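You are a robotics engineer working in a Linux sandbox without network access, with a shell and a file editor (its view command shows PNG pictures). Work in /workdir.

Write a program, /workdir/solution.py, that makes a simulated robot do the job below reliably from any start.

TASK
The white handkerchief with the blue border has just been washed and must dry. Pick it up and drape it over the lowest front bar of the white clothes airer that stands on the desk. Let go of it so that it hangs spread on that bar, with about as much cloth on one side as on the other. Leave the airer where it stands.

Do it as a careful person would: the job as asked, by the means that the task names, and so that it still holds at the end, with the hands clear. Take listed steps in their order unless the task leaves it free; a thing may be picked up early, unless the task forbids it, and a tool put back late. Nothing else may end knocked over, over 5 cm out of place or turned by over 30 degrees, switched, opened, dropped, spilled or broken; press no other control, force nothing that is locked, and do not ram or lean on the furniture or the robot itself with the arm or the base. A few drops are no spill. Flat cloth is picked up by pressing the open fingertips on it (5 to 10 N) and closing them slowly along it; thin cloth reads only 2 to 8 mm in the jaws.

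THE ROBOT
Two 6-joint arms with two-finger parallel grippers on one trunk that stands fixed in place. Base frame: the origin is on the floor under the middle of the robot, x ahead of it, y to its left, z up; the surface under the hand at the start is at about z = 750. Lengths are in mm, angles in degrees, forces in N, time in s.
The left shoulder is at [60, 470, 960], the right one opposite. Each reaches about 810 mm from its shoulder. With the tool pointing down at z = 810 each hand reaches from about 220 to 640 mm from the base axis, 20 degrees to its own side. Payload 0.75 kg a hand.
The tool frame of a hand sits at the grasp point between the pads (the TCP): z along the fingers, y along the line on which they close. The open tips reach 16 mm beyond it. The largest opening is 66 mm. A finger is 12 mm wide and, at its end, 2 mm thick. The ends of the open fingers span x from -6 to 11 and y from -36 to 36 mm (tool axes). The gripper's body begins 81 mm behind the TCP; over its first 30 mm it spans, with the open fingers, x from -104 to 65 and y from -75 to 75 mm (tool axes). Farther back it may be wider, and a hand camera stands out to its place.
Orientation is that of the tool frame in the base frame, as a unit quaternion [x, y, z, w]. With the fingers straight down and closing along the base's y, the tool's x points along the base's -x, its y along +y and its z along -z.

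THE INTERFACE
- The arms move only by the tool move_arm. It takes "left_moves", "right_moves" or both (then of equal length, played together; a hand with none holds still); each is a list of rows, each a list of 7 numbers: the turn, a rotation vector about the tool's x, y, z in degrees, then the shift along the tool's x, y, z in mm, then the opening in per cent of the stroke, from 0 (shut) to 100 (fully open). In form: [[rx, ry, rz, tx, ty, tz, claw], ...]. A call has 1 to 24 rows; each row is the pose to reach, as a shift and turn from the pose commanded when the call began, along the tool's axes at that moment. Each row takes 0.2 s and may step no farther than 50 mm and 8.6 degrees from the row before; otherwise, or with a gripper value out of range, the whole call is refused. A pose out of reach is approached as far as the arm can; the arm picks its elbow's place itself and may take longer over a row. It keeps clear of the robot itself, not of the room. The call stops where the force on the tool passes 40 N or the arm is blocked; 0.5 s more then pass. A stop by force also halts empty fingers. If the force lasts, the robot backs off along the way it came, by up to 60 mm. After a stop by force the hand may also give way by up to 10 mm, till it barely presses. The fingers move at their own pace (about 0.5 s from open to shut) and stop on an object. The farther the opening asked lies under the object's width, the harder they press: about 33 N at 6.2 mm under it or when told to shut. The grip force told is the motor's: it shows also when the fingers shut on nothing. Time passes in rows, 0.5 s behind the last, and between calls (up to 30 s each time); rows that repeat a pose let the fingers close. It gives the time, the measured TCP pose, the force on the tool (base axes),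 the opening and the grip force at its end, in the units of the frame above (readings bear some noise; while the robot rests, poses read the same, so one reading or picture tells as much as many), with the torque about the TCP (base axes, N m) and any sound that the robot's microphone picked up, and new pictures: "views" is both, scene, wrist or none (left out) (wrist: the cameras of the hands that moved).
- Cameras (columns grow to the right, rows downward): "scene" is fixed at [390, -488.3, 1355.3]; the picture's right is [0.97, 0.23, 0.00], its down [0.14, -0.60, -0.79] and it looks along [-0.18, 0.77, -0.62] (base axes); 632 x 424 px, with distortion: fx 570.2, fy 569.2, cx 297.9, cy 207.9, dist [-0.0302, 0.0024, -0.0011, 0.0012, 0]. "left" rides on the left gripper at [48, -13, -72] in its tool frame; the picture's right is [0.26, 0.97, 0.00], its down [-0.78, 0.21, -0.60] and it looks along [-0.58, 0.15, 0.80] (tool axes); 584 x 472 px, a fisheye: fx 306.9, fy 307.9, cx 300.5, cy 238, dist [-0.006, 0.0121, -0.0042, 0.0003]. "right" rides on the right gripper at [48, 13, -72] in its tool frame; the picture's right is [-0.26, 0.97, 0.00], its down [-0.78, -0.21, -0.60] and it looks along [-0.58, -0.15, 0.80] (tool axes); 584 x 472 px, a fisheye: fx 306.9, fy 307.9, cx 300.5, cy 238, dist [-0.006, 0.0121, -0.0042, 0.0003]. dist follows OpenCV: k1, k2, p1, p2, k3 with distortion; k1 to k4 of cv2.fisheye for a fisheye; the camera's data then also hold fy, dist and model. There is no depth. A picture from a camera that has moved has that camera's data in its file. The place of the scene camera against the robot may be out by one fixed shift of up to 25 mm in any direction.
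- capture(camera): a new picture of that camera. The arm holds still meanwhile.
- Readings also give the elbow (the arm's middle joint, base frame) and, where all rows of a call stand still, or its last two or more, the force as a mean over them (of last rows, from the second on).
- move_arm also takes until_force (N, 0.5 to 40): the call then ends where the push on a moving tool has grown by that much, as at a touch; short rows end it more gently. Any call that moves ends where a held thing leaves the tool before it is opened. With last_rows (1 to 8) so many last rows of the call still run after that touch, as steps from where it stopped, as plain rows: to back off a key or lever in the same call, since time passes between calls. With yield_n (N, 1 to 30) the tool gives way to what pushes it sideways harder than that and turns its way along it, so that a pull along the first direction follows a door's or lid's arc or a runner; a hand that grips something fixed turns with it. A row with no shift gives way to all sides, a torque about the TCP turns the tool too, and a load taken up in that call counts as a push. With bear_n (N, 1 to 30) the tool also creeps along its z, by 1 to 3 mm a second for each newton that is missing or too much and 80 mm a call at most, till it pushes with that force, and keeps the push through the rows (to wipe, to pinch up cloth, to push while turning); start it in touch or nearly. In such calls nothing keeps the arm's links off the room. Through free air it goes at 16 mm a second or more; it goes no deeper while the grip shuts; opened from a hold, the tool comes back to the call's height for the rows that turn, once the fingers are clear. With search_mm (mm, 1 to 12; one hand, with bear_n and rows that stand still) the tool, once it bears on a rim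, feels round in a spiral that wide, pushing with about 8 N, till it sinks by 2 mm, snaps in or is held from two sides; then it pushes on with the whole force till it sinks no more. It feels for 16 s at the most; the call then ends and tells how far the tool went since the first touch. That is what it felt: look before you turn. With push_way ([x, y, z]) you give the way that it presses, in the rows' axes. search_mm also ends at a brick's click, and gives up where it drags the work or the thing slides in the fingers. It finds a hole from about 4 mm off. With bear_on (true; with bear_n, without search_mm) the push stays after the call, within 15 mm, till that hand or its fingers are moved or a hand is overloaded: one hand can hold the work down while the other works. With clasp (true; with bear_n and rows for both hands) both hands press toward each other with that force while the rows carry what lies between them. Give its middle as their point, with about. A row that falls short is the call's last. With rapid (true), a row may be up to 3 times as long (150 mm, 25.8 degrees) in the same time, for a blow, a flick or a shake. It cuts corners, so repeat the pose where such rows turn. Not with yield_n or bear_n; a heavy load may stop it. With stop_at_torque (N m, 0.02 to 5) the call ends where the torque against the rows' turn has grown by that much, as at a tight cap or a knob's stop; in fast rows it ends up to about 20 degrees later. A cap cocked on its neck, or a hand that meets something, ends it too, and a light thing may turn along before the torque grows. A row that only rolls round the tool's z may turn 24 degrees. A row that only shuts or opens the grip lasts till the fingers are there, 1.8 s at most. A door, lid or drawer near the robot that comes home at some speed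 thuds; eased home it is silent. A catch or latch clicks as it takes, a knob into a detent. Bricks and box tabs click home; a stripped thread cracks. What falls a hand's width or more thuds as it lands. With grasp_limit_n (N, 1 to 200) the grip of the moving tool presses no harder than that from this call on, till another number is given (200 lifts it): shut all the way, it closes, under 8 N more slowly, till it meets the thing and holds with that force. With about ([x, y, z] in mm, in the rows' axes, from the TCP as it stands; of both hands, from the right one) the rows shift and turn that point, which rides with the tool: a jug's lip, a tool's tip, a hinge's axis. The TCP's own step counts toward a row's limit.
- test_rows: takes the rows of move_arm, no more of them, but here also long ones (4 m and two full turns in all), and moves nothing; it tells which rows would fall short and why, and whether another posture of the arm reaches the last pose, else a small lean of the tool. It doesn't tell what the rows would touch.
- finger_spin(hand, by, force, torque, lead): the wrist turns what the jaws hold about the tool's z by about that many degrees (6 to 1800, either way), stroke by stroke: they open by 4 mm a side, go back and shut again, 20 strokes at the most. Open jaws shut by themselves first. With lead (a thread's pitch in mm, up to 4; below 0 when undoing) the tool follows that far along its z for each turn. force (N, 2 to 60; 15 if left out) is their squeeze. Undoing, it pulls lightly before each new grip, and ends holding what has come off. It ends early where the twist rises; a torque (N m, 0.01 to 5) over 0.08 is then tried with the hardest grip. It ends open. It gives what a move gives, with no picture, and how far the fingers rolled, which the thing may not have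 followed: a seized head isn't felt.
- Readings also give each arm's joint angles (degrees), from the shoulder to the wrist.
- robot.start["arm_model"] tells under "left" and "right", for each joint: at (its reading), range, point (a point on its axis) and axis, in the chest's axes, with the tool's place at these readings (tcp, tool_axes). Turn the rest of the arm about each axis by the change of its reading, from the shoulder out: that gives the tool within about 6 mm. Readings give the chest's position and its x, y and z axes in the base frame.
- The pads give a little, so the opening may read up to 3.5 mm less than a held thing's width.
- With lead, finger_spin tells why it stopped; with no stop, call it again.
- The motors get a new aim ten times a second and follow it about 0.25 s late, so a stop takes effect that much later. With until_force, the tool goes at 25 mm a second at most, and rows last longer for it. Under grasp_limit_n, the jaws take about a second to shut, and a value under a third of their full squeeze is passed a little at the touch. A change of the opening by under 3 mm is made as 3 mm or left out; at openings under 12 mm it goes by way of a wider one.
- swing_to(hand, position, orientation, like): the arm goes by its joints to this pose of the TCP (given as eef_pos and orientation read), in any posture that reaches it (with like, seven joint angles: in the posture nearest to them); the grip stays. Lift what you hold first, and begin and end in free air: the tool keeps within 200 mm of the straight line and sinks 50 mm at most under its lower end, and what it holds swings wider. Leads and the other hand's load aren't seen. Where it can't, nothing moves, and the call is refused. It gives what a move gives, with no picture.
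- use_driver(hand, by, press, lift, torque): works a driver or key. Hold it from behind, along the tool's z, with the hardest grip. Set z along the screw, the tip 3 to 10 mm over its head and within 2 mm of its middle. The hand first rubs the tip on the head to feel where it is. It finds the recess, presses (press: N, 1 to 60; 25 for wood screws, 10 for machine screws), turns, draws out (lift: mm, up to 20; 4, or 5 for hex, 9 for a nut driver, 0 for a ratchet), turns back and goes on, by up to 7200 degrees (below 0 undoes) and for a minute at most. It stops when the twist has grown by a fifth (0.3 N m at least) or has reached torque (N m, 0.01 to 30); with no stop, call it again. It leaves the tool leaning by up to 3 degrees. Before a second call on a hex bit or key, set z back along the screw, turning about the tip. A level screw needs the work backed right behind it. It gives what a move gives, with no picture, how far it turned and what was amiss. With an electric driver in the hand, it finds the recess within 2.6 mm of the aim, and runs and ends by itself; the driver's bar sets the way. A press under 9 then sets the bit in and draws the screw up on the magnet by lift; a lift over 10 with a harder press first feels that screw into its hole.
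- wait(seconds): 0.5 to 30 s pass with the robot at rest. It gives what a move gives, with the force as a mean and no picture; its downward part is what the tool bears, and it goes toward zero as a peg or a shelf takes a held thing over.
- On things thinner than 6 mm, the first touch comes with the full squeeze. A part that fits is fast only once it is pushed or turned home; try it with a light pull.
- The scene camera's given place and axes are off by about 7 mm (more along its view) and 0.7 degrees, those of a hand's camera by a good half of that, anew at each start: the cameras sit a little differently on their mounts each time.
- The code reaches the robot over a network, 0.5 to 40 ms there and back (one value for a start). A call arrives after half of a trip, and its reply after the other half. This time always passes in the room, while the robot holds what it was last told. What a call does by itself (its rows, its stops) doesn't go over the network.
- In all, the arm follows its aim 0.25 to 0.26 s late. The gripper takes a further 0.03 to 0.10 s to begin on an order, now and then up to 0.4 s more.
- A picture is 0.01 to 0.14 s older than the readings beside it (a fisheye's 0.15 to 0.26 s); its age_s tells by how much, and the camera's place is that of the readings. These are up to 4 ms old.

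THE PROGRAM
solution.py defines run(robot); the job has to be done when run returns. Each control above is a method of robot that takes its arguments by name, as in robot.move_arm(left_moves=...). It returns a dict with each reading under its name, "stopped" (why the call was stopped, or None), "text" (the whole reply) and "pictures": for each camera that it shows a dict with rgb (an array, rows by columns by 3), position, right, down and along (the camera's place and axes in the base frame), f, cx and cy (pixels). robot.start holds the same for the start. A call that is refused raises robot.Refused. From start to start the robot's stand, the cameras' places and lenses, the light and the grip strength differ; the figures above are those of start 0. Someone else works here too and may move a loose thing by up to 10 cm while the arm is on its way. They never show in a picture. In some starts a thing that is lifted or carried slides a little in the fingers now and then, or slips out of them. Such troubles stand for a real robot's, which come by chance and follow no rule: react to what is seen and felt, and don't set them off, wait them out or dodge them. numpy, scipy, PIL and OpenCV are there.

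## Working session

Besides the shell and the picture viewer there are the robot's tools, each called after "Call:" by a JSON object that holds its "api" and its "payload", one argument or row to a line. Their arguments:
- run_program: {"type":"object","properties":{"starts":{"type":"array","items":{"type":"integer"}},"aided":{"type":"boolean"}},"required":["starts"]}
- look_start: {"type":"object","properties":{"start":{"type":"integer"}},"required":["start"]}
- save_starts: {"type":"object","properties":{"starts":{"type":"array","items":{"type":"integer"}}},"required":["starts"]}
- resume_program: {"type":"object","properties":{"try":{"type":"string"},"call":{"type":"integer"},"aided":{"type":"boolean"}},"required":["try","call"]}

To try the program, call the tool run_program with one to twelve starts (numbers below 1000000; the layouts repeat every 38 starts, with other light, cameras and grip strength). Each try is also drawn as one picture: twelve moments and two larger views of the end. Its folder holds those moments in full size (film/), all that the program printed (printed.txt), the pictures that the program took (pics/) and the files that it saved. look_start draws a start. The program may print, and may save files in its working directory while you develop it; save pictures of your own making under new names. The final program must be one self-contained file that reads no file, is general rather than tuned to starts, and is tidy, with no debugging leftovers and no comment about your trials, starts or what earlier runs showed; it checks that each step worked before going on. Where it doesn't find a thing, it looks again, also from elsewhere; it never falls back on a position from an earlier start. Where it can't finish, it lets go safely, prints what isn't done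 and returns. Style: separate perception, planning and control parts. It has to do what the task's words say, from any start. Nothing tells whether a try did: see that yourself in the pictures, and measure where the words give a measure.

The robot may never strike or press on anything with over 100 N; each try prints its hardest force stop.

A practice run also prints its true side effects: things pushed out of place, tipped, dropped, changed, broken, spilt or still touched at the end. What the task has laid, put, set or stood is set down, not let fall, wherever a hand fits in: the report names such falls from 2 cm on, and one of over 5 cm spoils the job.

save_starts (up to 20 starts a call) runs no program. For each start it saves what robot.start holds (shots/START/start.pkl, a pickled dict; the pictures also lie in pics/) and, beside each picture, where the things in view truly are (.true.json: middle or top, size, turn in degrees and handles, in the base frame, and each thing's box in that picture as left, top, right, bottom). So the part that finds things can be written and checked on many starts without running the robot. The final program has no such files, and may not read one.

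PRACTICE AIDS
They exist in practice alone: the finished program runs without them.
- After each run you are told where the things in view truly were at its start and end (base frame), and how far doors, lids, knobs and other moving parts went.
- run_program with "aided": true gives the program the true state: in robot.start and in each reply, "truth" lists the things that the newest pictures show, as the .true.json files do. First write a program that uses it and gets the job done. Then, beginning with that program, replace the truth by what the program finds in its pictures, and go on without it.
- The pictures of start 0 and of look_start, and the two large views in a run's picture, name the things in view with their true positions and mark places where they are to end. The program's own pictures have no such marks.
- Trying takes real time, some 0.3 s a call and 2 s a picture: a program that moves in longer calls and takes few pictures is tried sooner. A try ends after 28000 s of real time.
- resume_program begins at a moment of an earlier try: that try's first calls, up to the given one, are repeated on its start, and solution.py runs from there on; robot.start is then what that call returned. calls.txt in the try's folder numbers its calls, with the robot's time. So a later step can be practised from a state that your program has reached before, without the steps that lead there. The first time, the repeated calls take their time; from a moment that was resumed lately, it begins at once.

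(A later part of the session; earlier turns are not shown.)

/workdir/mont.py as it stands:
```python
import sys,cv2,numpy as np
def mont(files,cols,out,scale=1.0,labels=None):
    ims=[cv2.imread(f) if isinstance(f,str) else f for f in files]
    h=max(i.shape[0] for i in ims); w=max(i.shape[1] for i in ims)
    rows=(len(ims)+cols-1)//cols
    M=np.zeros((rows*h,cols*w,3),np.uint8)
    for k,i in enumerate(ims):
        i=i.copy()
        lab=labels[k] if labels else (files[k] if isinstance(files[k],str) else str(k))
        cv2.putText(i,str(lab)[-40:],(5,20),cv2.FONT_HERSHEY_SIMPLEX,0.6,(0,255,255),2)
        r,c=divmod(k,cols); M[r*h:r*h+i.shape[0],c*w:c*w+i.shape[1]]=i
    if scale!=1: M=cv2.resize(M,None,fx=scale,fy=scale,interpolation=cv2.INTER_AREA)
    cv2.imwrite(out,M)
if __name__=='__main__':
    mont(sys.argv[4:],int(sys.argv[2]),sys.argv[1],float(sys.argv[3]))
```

```bash
cd /workdir; python3 -c "
import pickle,json
allth={}
for s in range(38):
    d=pickle.load(open(f'shots/{s}/start.pkl','rb'))
    th={}
    for c in ['scene','left','right']:
        for t in json.load(open(f'shots/{s}/pics/000_{c}.true.json'))['things']: th[t['name']]=t; allth.setdefault(t['name'],(s,t))
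    h=th['white handkerchief']
    if s>=20: print(s,h['centre'],h['own_corners'][2],d['left_eef_pos'],d['right_eef_pos'],d['pictures']['scene']['position'])
for k,v in allth.items(): print(k,v)
"
python3 mont.py tmp/m1.png 4 0.7 $(for i in $(seq 20 37); do echo shots/$i/pics/000_scene.png; done)
```

```text
20 [292.0, -49.0, 750.0] [451.0, -192.0, 751.0] [331.0, 127.2, 1056.1] [317.1, -156.6, 1050.1] [-166.1 -413.1 1328.2]
21 [292.0, 1.0, 750.0] [451.0, -142.0, 751.0] [270.3, 105.7, 1059.8] [321.4, -148.2, 1029.2] [ -41.3  315.4 1477. ]
22 [242.0, -49.0, 750.0] [401.0, -192.0, 751.0] [338.5, 104.4, 1014.1] [348.4, -232.5, 1064.2] [-191.3 -430.4 1384.6]
23 [292.0, -49.0, 750.0] [451.0, -192.0, 751.0] [342.0, 91.4, 1039.9] [386.8, -258.4, 1032.7] [ 700.4  -77.1 1469.1]
24 [242.0, -49.0, 750.0] [401.0, -192.0, 751.0] [338.1, 104.3, 981.0] [316.1, -159.9, 1086.6] [-185.6 -455.9 1323.6]
25 [292.0, -49.0, 750.0] [451.0, -192.0, 751.0] [341.6, 92.8, 1028.6] [314.2, -163.7, 1091.7] [ 751.2 -258.  1357.8]
26 [242.0, -49.0, 750.0] [401.0, -192.0, 751.0] [283.0, 62.5, 1043.6] [340.7, -242.8, 1029.8] [ -44.9 -443.8 1491.4]
27 [292.0, -49.0, 750.0] [451.0, -192.0, 751.0] [345.4, 77.1, 980.6] [368.2, -197.9, 1021.7] [ -12.   314.4 1461.4]
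28 [242.0, -49.0, 750.0] [401.0, -192.0, 751.0] [341.9, 91.2, 1014.0] [294.9, -197.0, 1099.8] [ 537.8 -260.5 1505.7]
29 [292.0, -49.0, 750.0] [451.0, -192.0, 751.0] [340.7, 95.7, 981.4] [366.9, -201.2, 1033.1] [  -7.6 -359.8 1503.9]
30 [242.0, -49.0, 750.0] [401.0, -192.0, 751.0] [285.5, 51.7, 1061.2] [347.6, -233.2, 1066.3] [-205.6 -466.5 1369. ]
31 [292.0, -49.0, 750.0] [451.0, -192.0, 751.0] [341.8, 93.2, 1004.8] [321.9, -147.3, 1035.3] [ 638.7 -166.8 1492. ]
32 [242.0, -49.0, 750.0] [401.0, -192.0, 751.0] [331.9, 122.7, 1019.8] [320.2, -151.6, 1025.3] [  -2.6  380.6 1475.9]
33 [292.0, -49.0, 750.0] [451.0, -192.0, 751.0] [277.6, 84.2, 1055.8] [302.1, -185.4, 1077.6] [ -64.8  415.1 1349.6]
34 [292.0, -49.0, 750.0] [451.0, -192.0, 751.0] [282.8, 65.5, 1047.0] [314.5, -163.3, 1089.7] [-216.1 -434.  1282.6]
35 [292.0, -49.0, 750.0] [451.0, -192.0, 751.0] [389.1, 154.4, 981.8] [349.1, -230.5, 1076.8] [ -15.2 -425.1 1451.5]
36 [292.0, -49.0, 750.0] [451.0, -192.0, 751.0] [272.2, 100.3, 1065.8] [323.6, -145.0, 1045.7] [ 766.7   -8.6 1395.8]
37 [292.0, -49.0, 750.0] [451.0, -192.0, 751.0] [283.7, 60.9, 1045.1] [348.2, -232.2, 1079.9] [ 651.1 -150.2 1503.5]
white handkerchief (0, {'name': 'white handkerchief', 'centre': [292.0, 1.0, 750.0], 'corners': [[451.0, -142.0, 751.0], [428.0, 168.0, 751.0], [142.0, 143.0, 721.0], [147.0, -157.0, 742.0]], 'top_z': 760.0, 'own_corners': [[142.0, 143.0, 721.0], [147.0, -157.0, 742.0], [451.0, -142.0, 751.0], [428.0, 168.0, 751.0]], 'lies_open': 0.93, 'box': [179, 237, 430, 432]})
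blue check shirt (0, {'name': 'blue check shirt', 'centre': [602.0, 417.0, 767.0], 'corners': [[803.0, 430.0, 767.0], [570.0, 584.0, 785.0], [415.0, 368.0, 769.0], [663.0, 238.0, 751.0]], 'top_z': 812.0, 'own_corners': [[647.0, 238.0, 761.0], [792.0, 469.0, 753.0], [679.0, 543.0, 754.0], [498.0, 288.0, 751.0]], 'lies_open': 0.32, 'neck': [708.0, 352.0, 751.0], 'box': [424, 113, 634, 250]})
spray bottle trigger (0, {'name': 'spray bottle trigger', 'centre': [667.0, -401.0, 975.0], 'handles': [[665.0, -394.0, 970.0]], 'moves': 'turns', 'axis': [-0.94, -0.34, 0.0], 'pivot': [669.0, -405.0, 998.0], 'now': -0.0, 'shut_open': [0.0, 20.0]})
clothes airer (2, {'name': 'clothes airer', 'centre': [645.0, -120.0, 1399.0], 'size': [619.0, 499.0, 1298.0], 'yaw': -90.0, 'tilt': 0, 'foot_top_z': [750.0, 2048.0], 'handles': [[433.0, -120.0, 2039.0]], 'box': [233, -17, 633, 429]})
spray bottle (4, {'name': 'spray bottle', 'centre': [630.0, -485.0, 885.0], 'size': [111.0, 58.0, 270.0], 'yaw': -70.0, 'tilt': 0, 'foot_top_z': [750.0, 1020.0]})
iron heat dial (13, {'name': 'iron heat dial', 'centre': [465.0, -610.0, 834.0], 'handles': [[465.0, -610.0, 835.0]], 'moves': 'turns', 'axis': [0.0, 0.0, -1.0], 'pivot': [465.0, -610.0, 829.0], 'now': 0.0, 'shut_open': [0.0, 270.0]})
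iron (13, {'name': 'iron', 'centre': [465.0, -595.0, 831.0], 'size': [280.0, 115.0, 151.0], 'yaw': -90.0, 'tilt': 0, 'foot_top_z': [755.0, 906.0], 'handles': [[465.0, -605.0, 884.0]], 'box': [586, 333, 634, 383]})
silicone iron rest (13, {'name': 'silicone iron rest', 'centre': [465.0, -590.0, 752.0], 'size': [300.0, 140.0, 5.0], 'yaw': -90.0, 'tilt': 0, 'foot_top_z': [750.0, 755.0], 'box': [566, 314, 634, 409]})
```

View /workdir/tmp/m1.png

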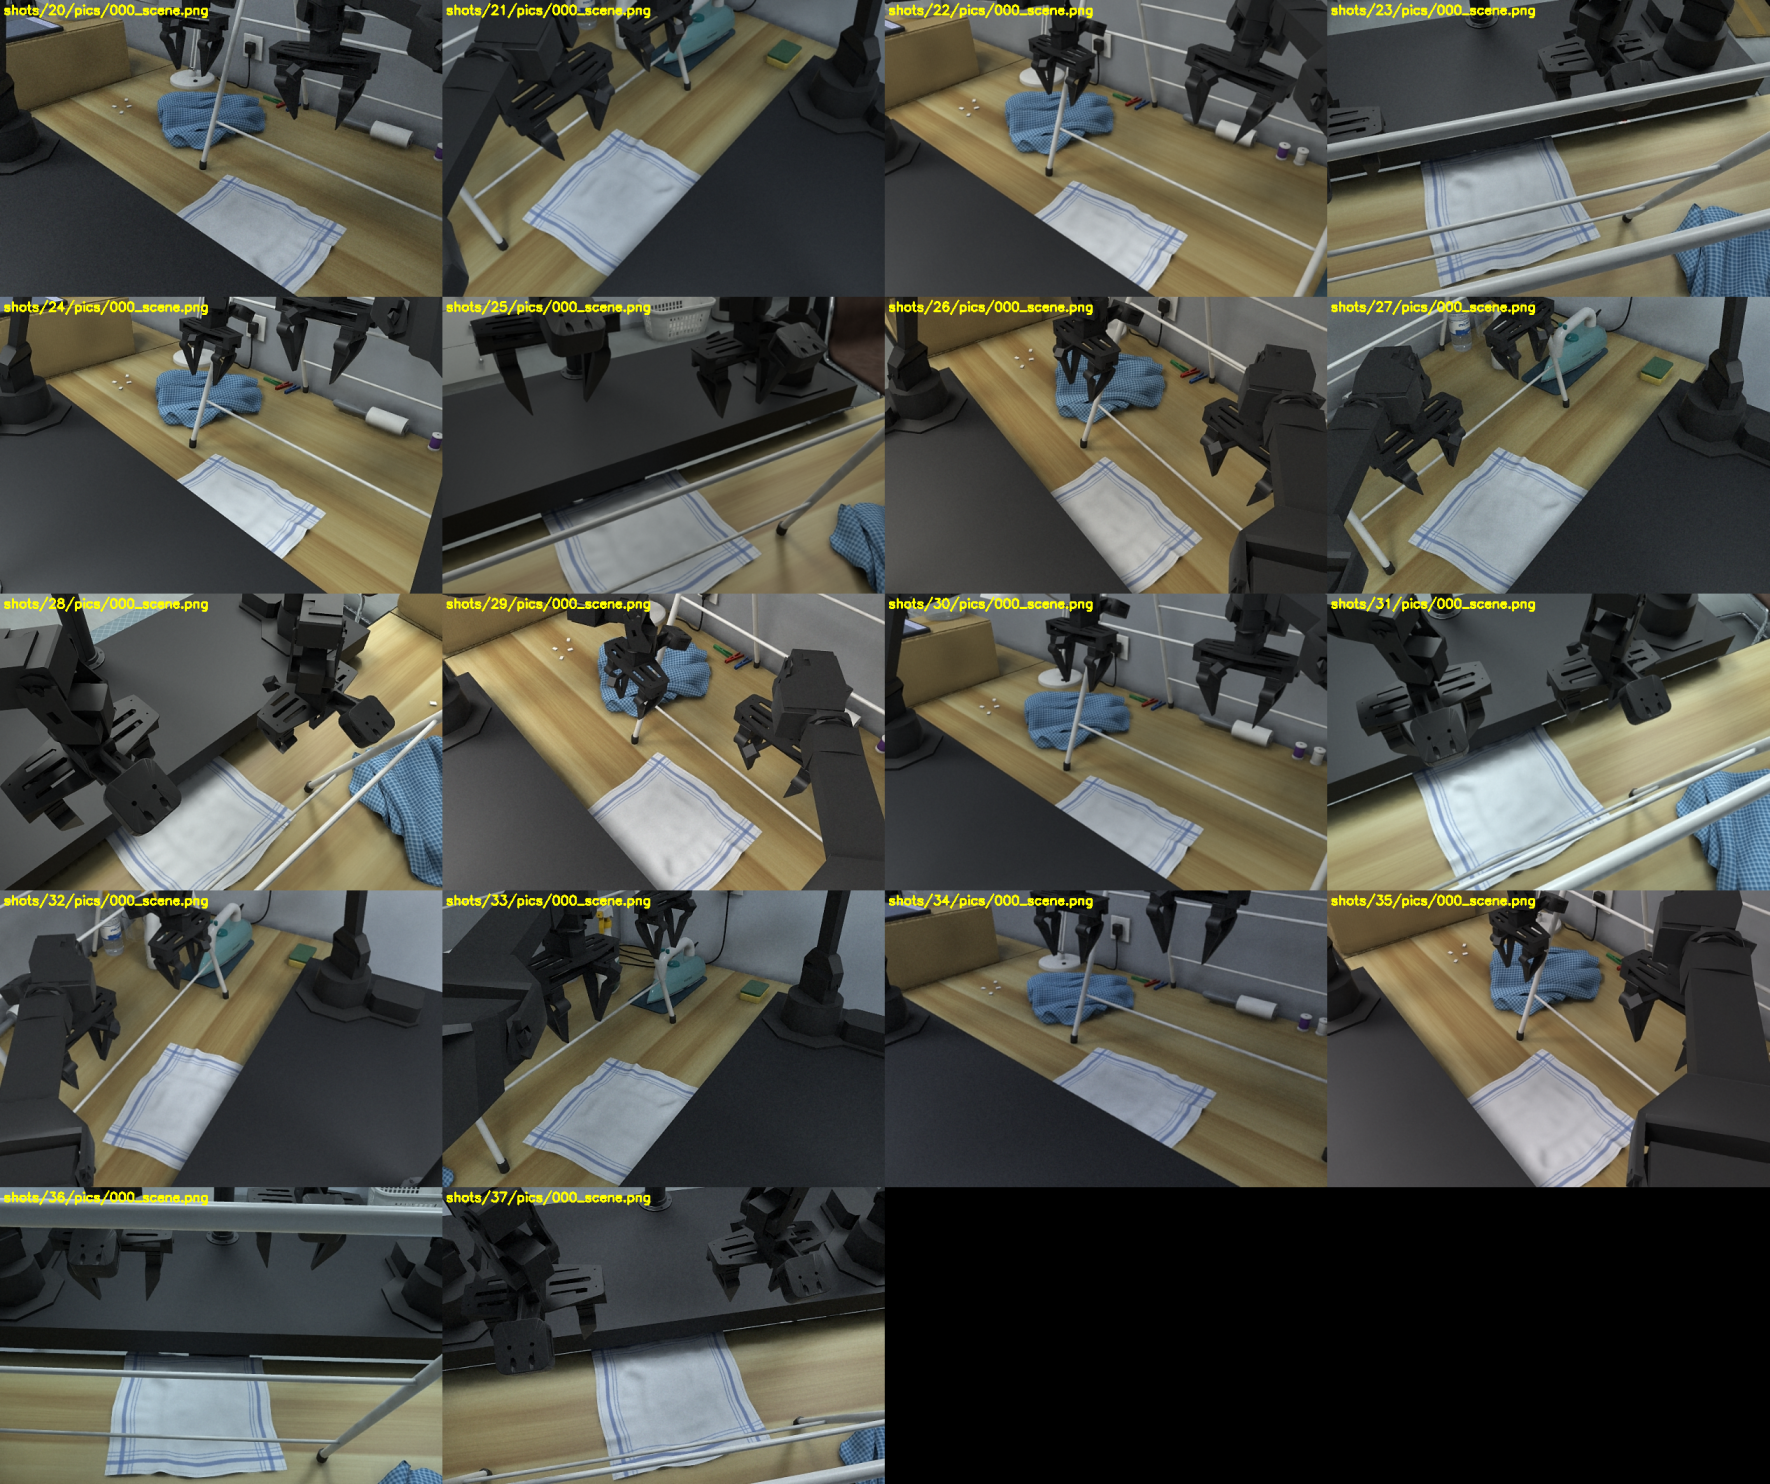

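```bash
cd /workdir; cat > geo.py <<'E'
import numpy as np, cv2, pickle, json
def load(s): return pickle.load(open(f'shots/{s}/start.pkl','rb'))
def truth(s):
    th={}
    for c in ['scene','left','right']:
        for t in json.load(open(f'shots/{s}/pics/000_{c}.true.json'))['things']: th[t['name']]=t
    return th
def offs(s): return np.array(truth(s)['white handkerchief']['centre'])-np.array([292,1,750.])
def loadpic(path):
    p=json.load(open(path.replace('.png','.json')))
    for k in ['position','right','down','along','dist']: p[k]=np.array(p[k],float)
    p['rgb']=cv2.imread(path)[:,:,::-1].copy()
    return p
def Rm(p): return np.array([p['right'],p['down'],p['along']])
def K(p): return np.array([[p['f'],0,p['cx']],[0,p['fy'],p['cy']],[0,0,1]])
def project(p,X):
    X=np.atleast_2d(X).astype(float); c=(X-p['position'])@Rm(p).T
    d=p['dist']
    if p['model']=='fisheye':
        r=np.hypot(c[:,0],c[:,1])+1e-9; th=np.arctan2(r,c[:,2])
        td=th*(1+d[0]*th**2+d[1]*th**4+d[2]*th**6+d[3]*th**8)
        x=c[:,0]/r*td;y=c[:,1]/r*td
    else:
        z=np.where(c[:,2]>1,c[:,2],np.nan)
        a=c[:,0]/z;b=c[:,1]/z;r2=a*a+b*b
        r2=np.where(r2<1.5,r2,np.nan)
        k=1+d[0]*r2+d[1]*r2**2+d[4]*r2**3
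        x=a*k+2*d[2]*a*b+d[3]*(r2+2*a*a); y=b*k+d[2]*(r2+2*b*b)+2*d[3]*a*b
    return np.c_[x*p['f']+p['cx'],y*p['fy']+p['cy']]
def rays(p,uv):
    uv=np.atleast_2d(uv).astype(float)
    if p['model']=='fisheye':
        x=(uv[:,0]-p['cx'])/p['f'];y=(uv[:,1]-p['cy'])/p['fy'];td=np.hypot(x,y)+1e-9;th=td.copy();d=p['dist']
        for _ in range(8): th=td/(1+d[0]*th**2+d[1]*th**4+d[2]*th**6+d[3]*th**8)
        c=np.c_[x/td*np.sin(th),y/td*np.sin(th),np.cos(th)]
    else:
        n=cv2.undistortPoints(uv.reshape(-1,1,2),K(p),p['dist']).reshape(-1,2)
        c=np.c_[n,np.ones(len(n))];c/=np.linalg.norm(c,axis=1,keepdims=True)
    return c@Rm(p)
def onplane(p,uv,z):
    r=rays(p,uv); t=(z-p['position'][2])/r[:,2]
    return p['position']+r*t[:,None]
E
python3 mont.py tmp/m1.png 3 1 $(for i in 14 36 6 13 19 8; do echo shots/$i/pics/000_scene.png; done)
```

```text
(no output)
```

View /workdir/tmp/m1.png

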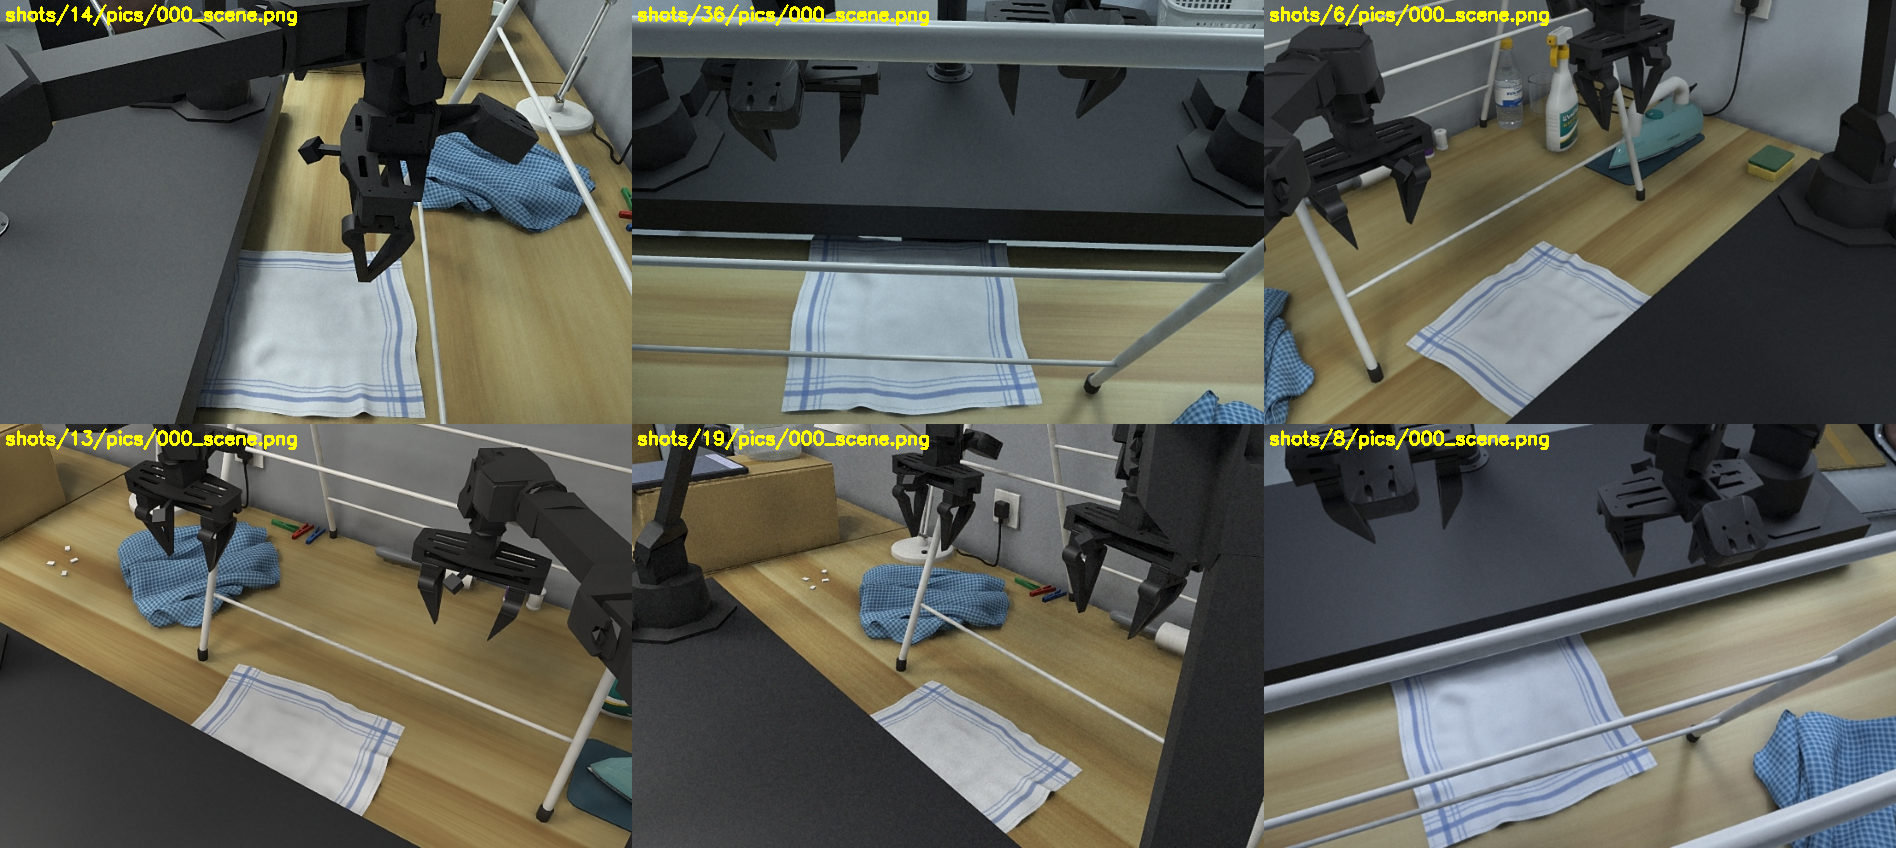

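```bash
cd /workdir; cat > tri.py <<'E'
from geo import *
def tri(obs):
    A=np.zeros((3,3));b=np.zeros(3);L=[]
    for s,uv in obs.items():
        p=load(s)['pictures']['scene']; r=rays(p,uv)[0]; o=p['position']-offs(s)
        M=np.eye(3)-np.outer(r,r);A+=M;b+=M@o;L.append((M,o))
    X=np.linalg.solve(A,b)
    return X.round(),[round(np.linalg.norm(M@(X-o))) for M,o in L]
print('Lfoot',tri({36:(460,385),6:(112,376),13:(203,232),19:(269,242),8:(428,313)}))
print('Lbar1',tri({36:(485,365),6:(81,296),13:(211,170),19:(286,180),8:(461,295)}))
print('Lbar2',tri({36:(598,278),14:(497,27),8:(576,234)}))
print('Rfoot',tri({6:(376,196),13:(543,392)}))
print('Rbar1',tri({6:(361,143),13:(576,318)}))
print('corner',tri({36:(410,404),6:(143,344),13:(236,240),19:(299,258),8:(393,342)}))
print('corner',tri({36:(150,411),6:(278,241),13:(404,303),19:(450,346),14:(425,417)}))
print('Lrearfoot',tri({13:(333,110),19:(440,174)}))
p=load(36)['pictures']['scene']
for z in (750,800,820,850): print(z,onplane(p,[(300,205),(300,232),(300,240)],z).round())
p=load(14)['pictures']['scene']
for z in (750,800,820,850): print(z,onplane(p,[(250,200),(175,420),(200,400),(288,73)],z).round())
p=load(13)['pictures']['scene']
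for z in (750,800,820,850): print(z,onplane(p,[(0,200),(390,420)],z).round())
E
python3 tri.py
```

```text
Lfoot (array([396., 227., 767.]), [13, 17, 15, 12, 22])
Lbar1 (array([436., 225., 881.]), [15, 18, 16, 11, 19])
Lbar2 (array([ 514.,  221., 1110.]), [13, 9, 14])
Rfoot (array([ 400., -356.,  771.]), [18, 18])
Rbar1 (array([ 449., -356.,  873.]), [14, 14])
corner (array([418., 166., 760.]), [14, 18, 17, 10, 21])
corner (array([ 446., -134.,  761.]), [14, 19, 16, 2, 11])
Lrearfoot (array([829., 212., 789.]), [11, 11])
750 [[ 82. -30. 750.]
 [144. -28. 750.]
 [161. -28. 750.]]
800 [[135. -29. 800.]
 [192. -27. 800.]
 [208. -26. 800.]]
820 [[156. -28. 820.]
 [212. -26. 820.]
 [227. -25. 820.]]
850 [[188. -27. 850.]
 [241. -25. 850.]
 [255. -25. 850.]]
750 [[ 149.  262.  750.]
 [ 135. -206.  750.]
 [ 158. -175.  750.]
 [ 152.  862.  750.]]
800 [[ 163.  192.  800.]
 [ 150. -238.  800.]
 [ 172. -209.  800.]
 [ 166.  744.  800.]]
820 [[ 169.  165.  820.]
 [ 156. -250.  820.]
 [ 177. -223.  820.]
 [ 172.  697.  820.]]
850 [[ 177.  123.  850.]
 [ 165. -269.  850.]
 [ 185. -243.  850.]
 [ 180.  626.  850.]]
750 [[ 202.  573.  750.]
 [ 194. -248.  750.]]
800 [[ 175.  508.  800.]
 [ 168. -255.  800.]]
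820 [[ 164.  482.  820.]
 [ 157. -258.  820.]]
850 [[ 147.  443.  850.]
 [ 141. -262.  850.]]
```

Call:
{"api": "look_start", "payload": {
  "start": 13
}}

```text
time: 0.0
left_eef_pos: [273.1, 97.3, 1056.8]
left_orientation: [0.001, 1.0, 0.005, -0.002]
left_force: [0.0, 0.4, -0.1]
left_moment: [0.01, 0.05, 0.01]
left_grip_width: 66.0
left_grip_force: 0.0
left_joint angles: [60.2, 14.5, 0.0, 71.5, 0.0, 94.7, 60.1]
left_elbow: [125.9, 355.2, 1236.0]
right_eef_pos: [389.6, -241.8, 1008.7]
right_orientation: [0.003, 1.0, -0.003, -0.003]
right_force: [0.4, -0.7, 0.3]
right_moment: [0.05, -0.03, -0.01]
right_grip_width: 66.0
right_grip_force: 0.1
right_joint angles: [34.8, 8.9, 0.0, 88.6, -0.1, 83.0, 35.1]
right_elbow: [146.0, -409.9, 1247.1]
chest position: [-0.1, -0.1, 959.9]
chest axes: [[1.0, -0.0002, 0.0], [0.0002, 1.0, 0.0], [0.0, 0.0, 1.0]]
pictures: runs/004_start13/pics/000_scene.png, runs/004_start13/pics/000_right.png, runs/004_start13/pics/000_left.png
```

Call:
{"api": "look_start", "payload": {
  "start": 36
}}

```text
time: 0.0
left_eef_pos: [272.2, 100.3, 1065.8]
left_orientation: [0.001, 1.0, 0.005, -0.003]
left_force: [0.0, -1.5, 0.4]
left_moment: [-0.01, -0.04, -0.01]
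left_grip_width: 65.9
left_grip_force: 0.0
left_joint angles: [60.1, 13.9, 0.0, 70.6, 0.1, 96.2, 60.0]
left_elbow: [125.1, 357.1, 1237.2]
right_eef_pos: [323.6, -145.0, 1045.7]
right_orientation: [-0.001, 1.0, -0.003, -0.002]
right_force: [0.3, 0.2, 0.3]
right_moment: [-0.05, 0.03, 0.0]
right_grip_width: 65.9
right_grip_force: 0.0
right_joint angles: [50.9, 11.9, 0.0, 77.4, 0.1, 91.2, 50.8]
right_elbow: [136.1, -377.0, 1241.0]
chest position: [0.2, -0.0, 960.0]
chest axes: [[1.0, 0.0, 0.0], [0.0, 1.0, 0.0], [0.0, 0.0, 1.0]]
pictures: runs/005_start36/pics/000_scene.png, runs/005_start36/pics/000_right.png, runs/005_start36/pics/000_left.png
```

```bash
cd /workdir; ls runs; python3 mont.py tmp/m1.png 3 1 runs/*start13/pics/*.png runs/*start36/pics/*.png
```

```text
002_start1
004_start13
005_start36
```

View /workdir/tmp/m1.png

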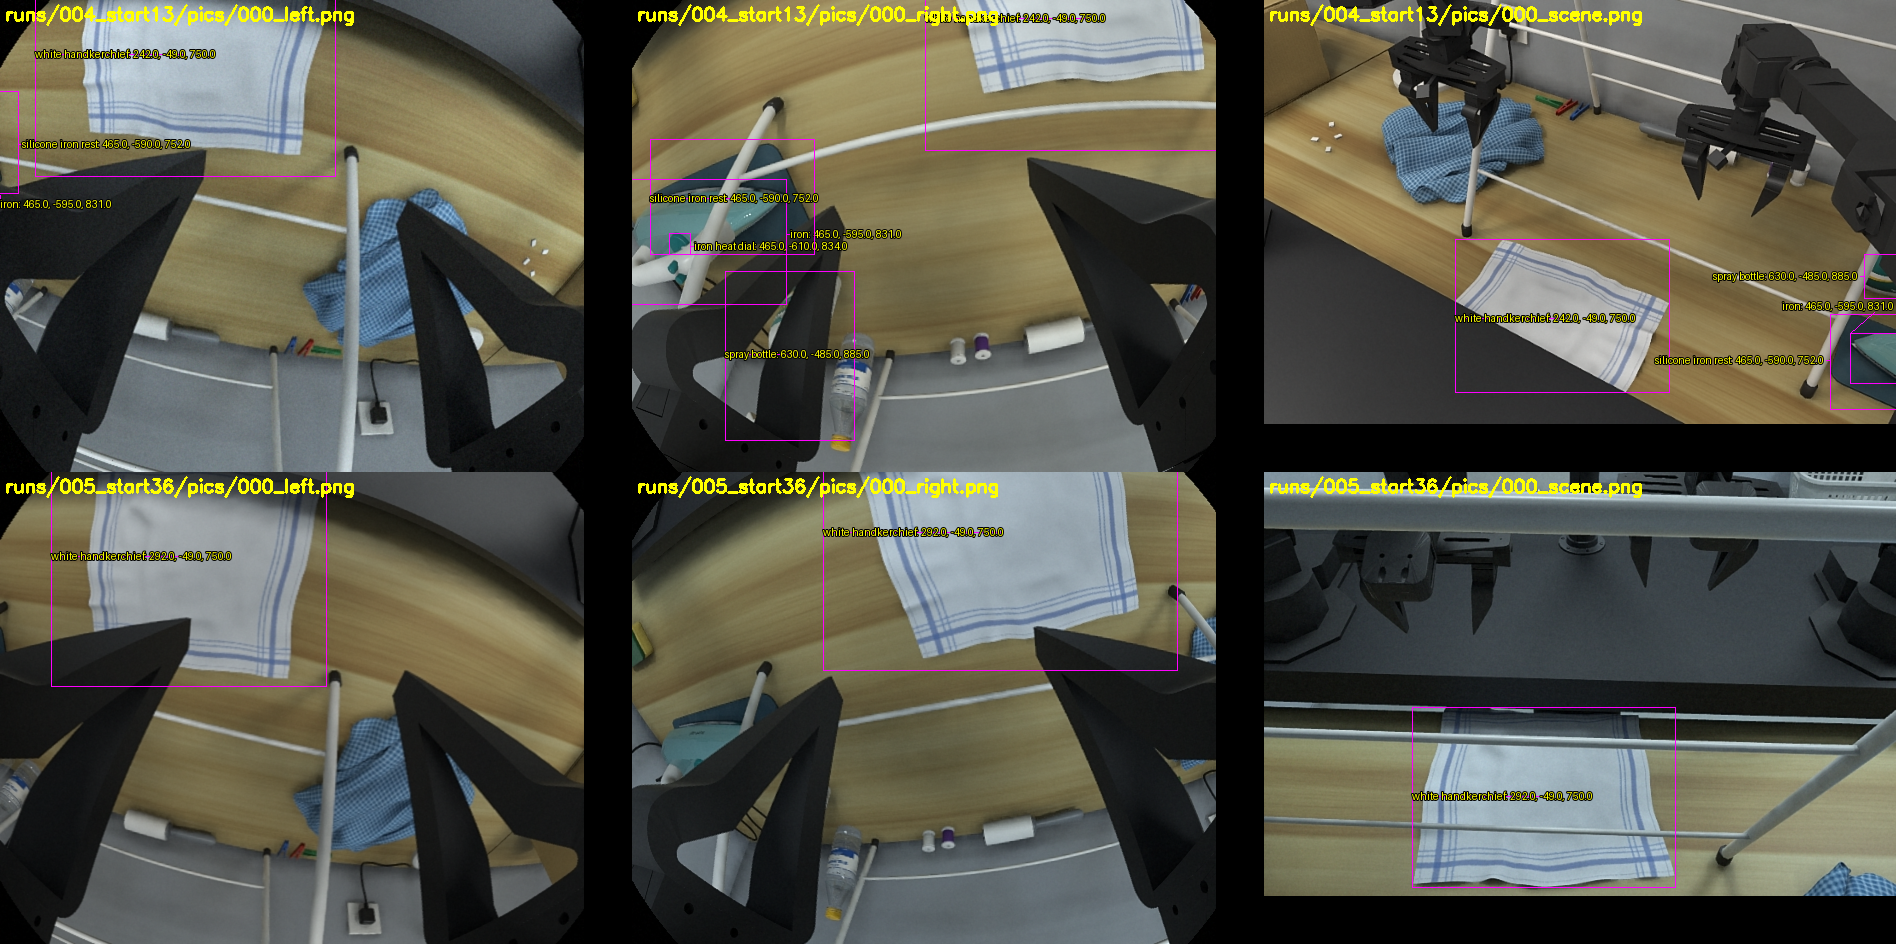

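```bash
cd /workdir; cat > lib0.py <<'E'
import numpy as np, pickle
from scipy.spatial.transform import Rotation as Rot
HANDS=('left','right')
def ori(tilt=0,yaw=0,roll=0):
    down=Rot.from_quat([0,1,0,0])
    return Rot.from_euler('z',yaw,degrees=True)*Rot.from_euler('y',-tilt,degrees=True)*down*Rot.from_euler('z',roll,degrees=True)
class Arms:
    def __init__(s,robot):
        s.r=robot; s.last=robot.start
        s.p={h:np.array(robot.start[h+'_eef_pos'],float) for h in HANDS}
        s.R={h:Rot.from_quat(robot.start[h+'_orientation']) for h in HANDS}
        s.g={h:100 if robot.start[h+'_grip_width']>60 else 0 for h in HANDS}
        s.log=[]
    def show(s,tag=''):
        for h in HANDS:
            R=Rot.from_quat(s.last[h+'_orientation'])
            print(tag,h,'t',s.last['time'],'cmd',s.p[h].round(),'err',(np.array(s.last[h+'_eef_pos'])-s.p[h]).round(1),'rerr',np.degrees((R*s.R[h].inv()).as_rotvec()).round(1),'F',s.last[h+'_force'],'w',s.last[h+'_grip_width'],'q',np.round(s.last[h+'_joint angles']).astype(int).tolist(),s.last['stopped'] or '')
    def go(s,tg,step=30,turn=6,hold=0,tag='',**kw):
        n=1
        for h,(p,R,g) in tg.items():
            n=max(n,int(np.ceil(np.linalg.norm(np.array(p)-s.p[h])/step)),int(np.ceil(np.degrees((s.R[h].inv()*R).magnitude())/turn)))
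        path={h:[(s.p[h]+(np.array(p)-s.p[h])*k/n, s.R[h]*Rot.from_rotvec((s.R[h].inv()*R).as_rotvec()*k/n), s.g[h]+(g-s.g[h])*k/n) for k in list(range(1,n+1))+[n]*hold] for h,(p,R,g) in tg.items()}
        return s.path(path,tag,**kw)
    def path(s,path,tag='',**kw):
        n=len(next(iter(path.values())))
        views=kw.pop('views',None)
        for a in range(0,n,24):
            args={}
            for h,P in path.items():
                args[h+'_moves']=[[*map(float,np.degrees((s.R[h].inv()*R).as_rotvec())),*map(float,s.R[h].inv().apply(p-s.p[h])),float(g)] for p,R,g in P[a:a+24]]
            if views and a+24>=n: args['views']=views
            s.last=s.r.move_arm(**args,**kw)
            for h,P in path.items(): s.p[h],s.R[h],s.g[h]=P[a:a+24][-1]
            if s.last['stopped']: break
        s.show(tag)
        return s.last
E
cat lib0.py > solution.py; cat >> solution.py <<'E'
def run(robot):
    a=Arms(robot); a.show()
    r=a.go({'left':([280,110,1000],ori(0),100),'right':([280,-200,1000],ori(0),100)},views='both')
    print(r['text'])
    a.go({'left':([300,110,1000],ori(40),100),'right':([300,-200,1000],ori(40),100)},views='both')
    a.go({'left':([320,110,1150],ori(70),100),'right':([320,-200,1150],ori(70),100)},views='both')
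    a.go({'left':([320,110,1250],ori(90),100),'right':([320,-200,1250],ori(90),100)},views='both')
    a.go({'left':([300,110,1000],ori(40),100),'right':([300,-200,1000],ori(40),100)})
    a.go({'left':([330,90,850],ori(35),100),'right':([330,-160,850],ori(35),100)},views='both')
    r=a.go({'left':([300,90,900],ori(0),100),'right':([300,-160,900],ori(0),100)},views='both')
    print(robot.test_rows(left_moves=[[0,0,0,100,0,130,100]]))
    print(robot.test_rows(left_moves=[[0,0,0,60,0,130,100]]))
E
```

```text
(no output)
```

Call:
{"api": "run_program", "payload": {
  "starts": [14]
}}

```text
start 14: the program ran to its end; ended at 12 s after 9 calls; force stops 0; side effects: none; picture: runs/006_start14/film.png
truly, at the start (base frame, mm): white handkerchief middle [292.0, -49.0, 750.0], its own corners [[142.0, 93.0, 721.0], [147.0, -207.0, 742.0], [451.0, -192.0, 751.0], [428.0, 118.0, 751.0]], 93% lying open
truly, at the end (base frame, mm): white handkerchief middle [292.0, -49.0, 750.0], its own corners [[142.0, 93.0, 721.0], [147.0, -207.0, 742.0], [451.0, -192.0, 751.0], [428.0, 118.0, 751.0]], 93% lying open; blue check shirt middle [602.0, 367.0, 767.0], its own corners (two of the hem, then the upper outer ends) [[647.0, 188.0, 761.0], [792.0, 419.0, 753.0], [679.0, 493.0, 754.0], [498.0, 238.0, 751.0]], the middle of its top edge [708.0, 302.0, 751.0], 32% lying open
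truly, parts that move: spray bottle trigger turns from 0 (shut) to 20 (open) degrees: -0 at the start, -0 to -0 on the way, -0 at the end
a turn about the tool's z of: [230.0, -110.0]
right joints allow a turn about the tool's z of: [120.0, -220.0]
chest position: [0.1, -0.1, 960.0]
chest axes: [[1.0, 0.0, 0.0], [0.0, 1.0, 0.0], [0.0, 0.0, 1.0]]
 left t 3.3 cmd [ 300.  110. 1000.] err [ 0.5 -1.2 -8.2] rerr [0.8 0.7 0.2] F [6.0, -17.7, 0.4] w 66.1 q [73, 8, 0, 102, -42, 64, 90] 
 right t 3.3 cmd [ 300. -200. 1000.] err [-0.3  1.9 -4.2] rerr [-0.7  0.4 -0.6] F [4.2, 10.7, 1.0] w 66.1 q [68, -8, 0, 120, -44, 60, 88] 
 left t 5.1 cmd [ 320.  110. 1150.] err [ -0.3  -2.4 -11.7] rerr [1.3 0.9 0.1] F [1.3, -1.7, -8.2] w 66.1 q [79, 3, 0, 96, -70, 77, 93] 
 right t 5.1 cmd [ 320. -200. 1150.] err [-0.8  2.1 -7.5] rerr [-1.4  0.4 -0.2] F [1.4, 1.8, -6.8] w 66.1 q [75, -13, 0, 114, -72, 73, 94] 
 left t 6.5 cmd [ 320.  110. 1250.] err [  0.   -6.  -11.8] rerr [ 1.6  0.8 -0.2] F [2.4, -1.7, -7.6] w 66.1 q [81, 2, 0, 91, -90, 80, 91] 
 right t 6.5 cmd [ 320. -200. 1250.] err [-1.9  5.6 -7. ] rerr [-1.2  0.5 -0.1] F [1.8, 1.2, -6.5] w 66.1 q [78, -14, 0, 108, -90, 78, 93] 
 left t 8.8 cmd [ 300.  110. 1000.] err [-1.1 -0.4  9. ] rerr [-0.9 -0.9  0.3] F [-0.5, -2.1, 6.2] w 66.1 q [73, 6, 0, 102, -43, 65, 90] 
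 right t 8.8 cmd [ 300. -200. 1000.] err [0.4 0.4 7.5] rerr [ 0.9 -1.1 -0.4] F [-1.2, 0.8, 5.3] w 66.1 q [68, -9, 0, 120, -45, 60, 89] 
 left t 10.5 cmd [330.  90. 850.] err [-2.4  0.1  4.9] rerr [-0.  -0.2  0.1] F [-6.0, 12.0, 3.2] w 66.1 q [68, 24, 0, 105, -47, 47, 100] 
 right t 10.5 cmd [ 330. -160.  850.] err [-0.6 -2.4  5.1] rerr [-0.  -0.6 -0.4] F [-6.5, -10.4, 4.2] w 66.1 q [64, 15, 0, 121, -54, 40, 105] 
 left t 12.3 cmd [300.  90. 900.] err [-3.   1.7 -8.2] rerr [ 0.9  0.5 -0.2] F [-3.7, 5.0, -6.9] w 66.1 q [58, 24, 0, 90, 0, 68, 58] 
 right t 12.3 cmd [ 300. -160.  900.] err [-1.1 -2.  -6. ] rerr [-0.7 -0.1 -0.1] F [-4.5, -2.1, -6.0] w 66.1 q [52, 14, 0, 105, 0, 62, 53] 
{'stopped': None, 'text': "left hand would fall short: row 1 (row 1: the arm would meet the robot's body; short by 6.0 mm and 0.0 degrees; no clear posture reaches the last pose from here; it does with the tool turned by [-11.0, 11.0, 0.0] degrees about the base axes)", 'left hand would fall short': "row 1 (row 1: the arm would meet the robot's body; short by 6.0 mm and 0.0 degrees; no clear posture reaches the last pose from here; it does with the tool turned by [-11.0, 11.0, 0.0] degrees about the base axes)", 'pictures': {}}
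{'stopped': None, 'text': 'every row is in reach', 'every row is in reach': '', 'pictures': {}}
```

View /workdir/runs/006_start14/film.png

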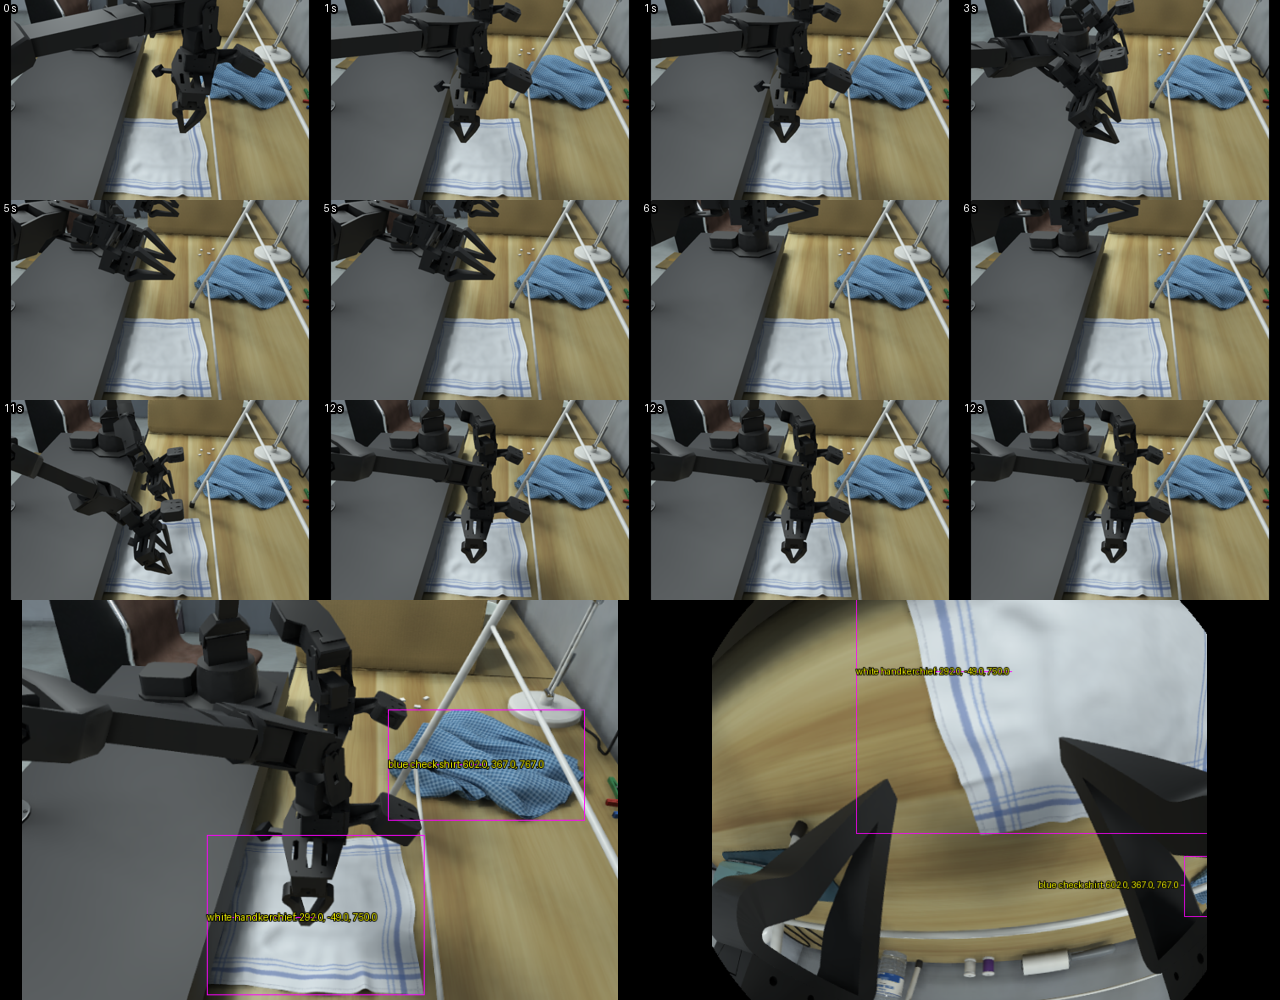

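```bash
cd /workdir; ls runs/006_start14 runs/006_start14/*/; head -30 runs/006_start14/printed.txt; cat runs/006_start14/calls.txt | cut -c1-200; python3 mont.py tmp/m1.png 3 1 $(ls runs/006_start14/pics/*.png | sed -n 4,15p)
```

```text
runs/006_start14:
calls.txt
film
film.png
pics
printed.txt
solution.py

runs/006_start14/film/:
00_0s.png
01_1s.png
02_1s.png
03_3s.png
04_5s.png
05_5s.png
06_6s.png
07_6s.png
08_11s.png
09_12s.png
10_12s.png
11_12s.png

runs/006_start14/pics/:
000_left.json
000_left.png
000_right.json
000_right.png
000_scene.json
000_scene.png
001_left.json
001_left.png
001_right.json
001_right.png
001_scene.json
001_scene.png
002_left.json
002_left.png
002_right.json
002_right.png
002_scene.json
002_scene.png
003_left.json
003_left.png
003_right.json
003_right.png
003_scene.json
003_scene.png
004_left.json
004_left.png
004_right.json
004_right.png
004_scene.json
004_scene.png
006_left.json
006_left.png
006_right.json
006_right.png
006_scene.json
006_scene.png
007_left.json
007_left.png
007_right.json
007_right.png
007_scene.json
007_scene.png
 left t 0.0 cmd [ 270.  108. 1078.] err [0. 0. 0.] rerr [0. 0. 0.] F [0.0, -0.6, 0.5] w 66.1 q [60, 13, 0, 70, 0, 98, 60] 
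 right t 0.0 cmd [ 359. -214. 1043.] err [0. 0. 0.] rerr [0. 0. 0.] F [-0.6, 0.1, -0.6] w 66.1 q [40, 7, 0, 84, 0, 89, 40] 
 left t 1.4 cmd [ 280.  110. 1000.] err [ 0.3 -0.8  5.7] rerr [-0.3 -0.1 -0.1] F [1.4, -4.3, 6.3] w 66.1 q [58, 13, 0, 84, 0, 83, 58] 
 right t 1.4 cmd [ 280. -200. 1000.] err [ 1.9  1.1 -5.2] rerr [-0.9  0.6  0. ] F [10.3, 12.6, 2.3] w 66.1 q [51, 0, 0, 102, 0, 79, 51] 
time: 1.4
left_eef_pos: [280.3, 109.2, 1005.7]
left_orientation: [0.001, 1.0, -0.003, 0.001]
left_force: [1.4, -4.3, 6.3]
left_moment: [0.32, 0.1, 0.04]
left_grip_width: 66.1
left_grip_force: 0.1
left_joint angles: [58.5, 12.6, 0.0, 83.9, 0.1, 83.2, 58.4]
left_elbow: [125.0, 365.1, 1239.9]
right_eef_pos: [281.9, -198.9, 994.8]
right_orientation: [0.0, 1.0, -0.008, -0.005]
right_force: [10.3, 12.6, 2.3]
right_moment: [-0.14, 0.24, 0.0]
right_grip_width: 66.1
right_grip_force: 0.1
right_joint angles: [50.8, 0.4, 0.0, 102.2, -0.1, 78.6, 50.7]
right_elbow: [99.0, -421.9, 1260.1]
left joints allow a turn about the tool's z of: [230.0, -110.0]
right joints allow a turn about the tool's z of: [120.0, -220.0]
chest position: [0.1, -0.1, 960.0]
chest axes: [[1.0, 0.0, 0.0], [0.0, 1.0, 0.0], [0.0, 0.0, 1.0]]
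 left t 3.3 cmd [ 300.  110. 1000.] err [ 0.5 -1.2 -8.2] rerr [0.8 0.7 0.2] F [6.0, -17.7, 0.4] w 66.1 q [73, 8, 0, 102, -42, 64, 90] 
 right t 3.3 cmd [ 300. -200. 1000.] err [-0.3  1.9 -4.2] rerr [-0.7  0.4 -0.6] F [4.2, 10.7, 1.0] w 66.1 q [68, -8, 0, 120, -44, 60, 88] 
 left t 5.1 cmd [ 320.  110. 1150.] err [ -0.3  -2.4 -11.7] rerr [1.3 0.9 0.1] F [1.3, -1.7, -8.2] w 66.1 q [79, 3, 0, 96, -70, 77, 93] 
 right t 5.1 cmd [ 320. -200. 1150.] err [-0.8  2.1 -7.5] rerr [-1.4  0.4 -0.2] F [1.4, 1.8, -6.8] w 66.1 q [75, -13, 0, 114, -72, 73, 94] 
 left t 6.5 cmd [ 320.  110. 1250.] err [  0.   -6.  -11.8] rerr [ 1.6  0.8 -0.2] F [2.4, -1.7, -7.6] w 66.1 q [81, 2, 0, 91, -90, 80, 91] 
1 1.4 s move_arm
2 3.3 s move_arm
3 5.1 s move_arm
4 6.5 s move_arm
5 8.8 s move_arm
6 10.5 s move_arm
7 12.3 s move_arm
8 12.3 s test_rows
9 12.4 s test_rows
```

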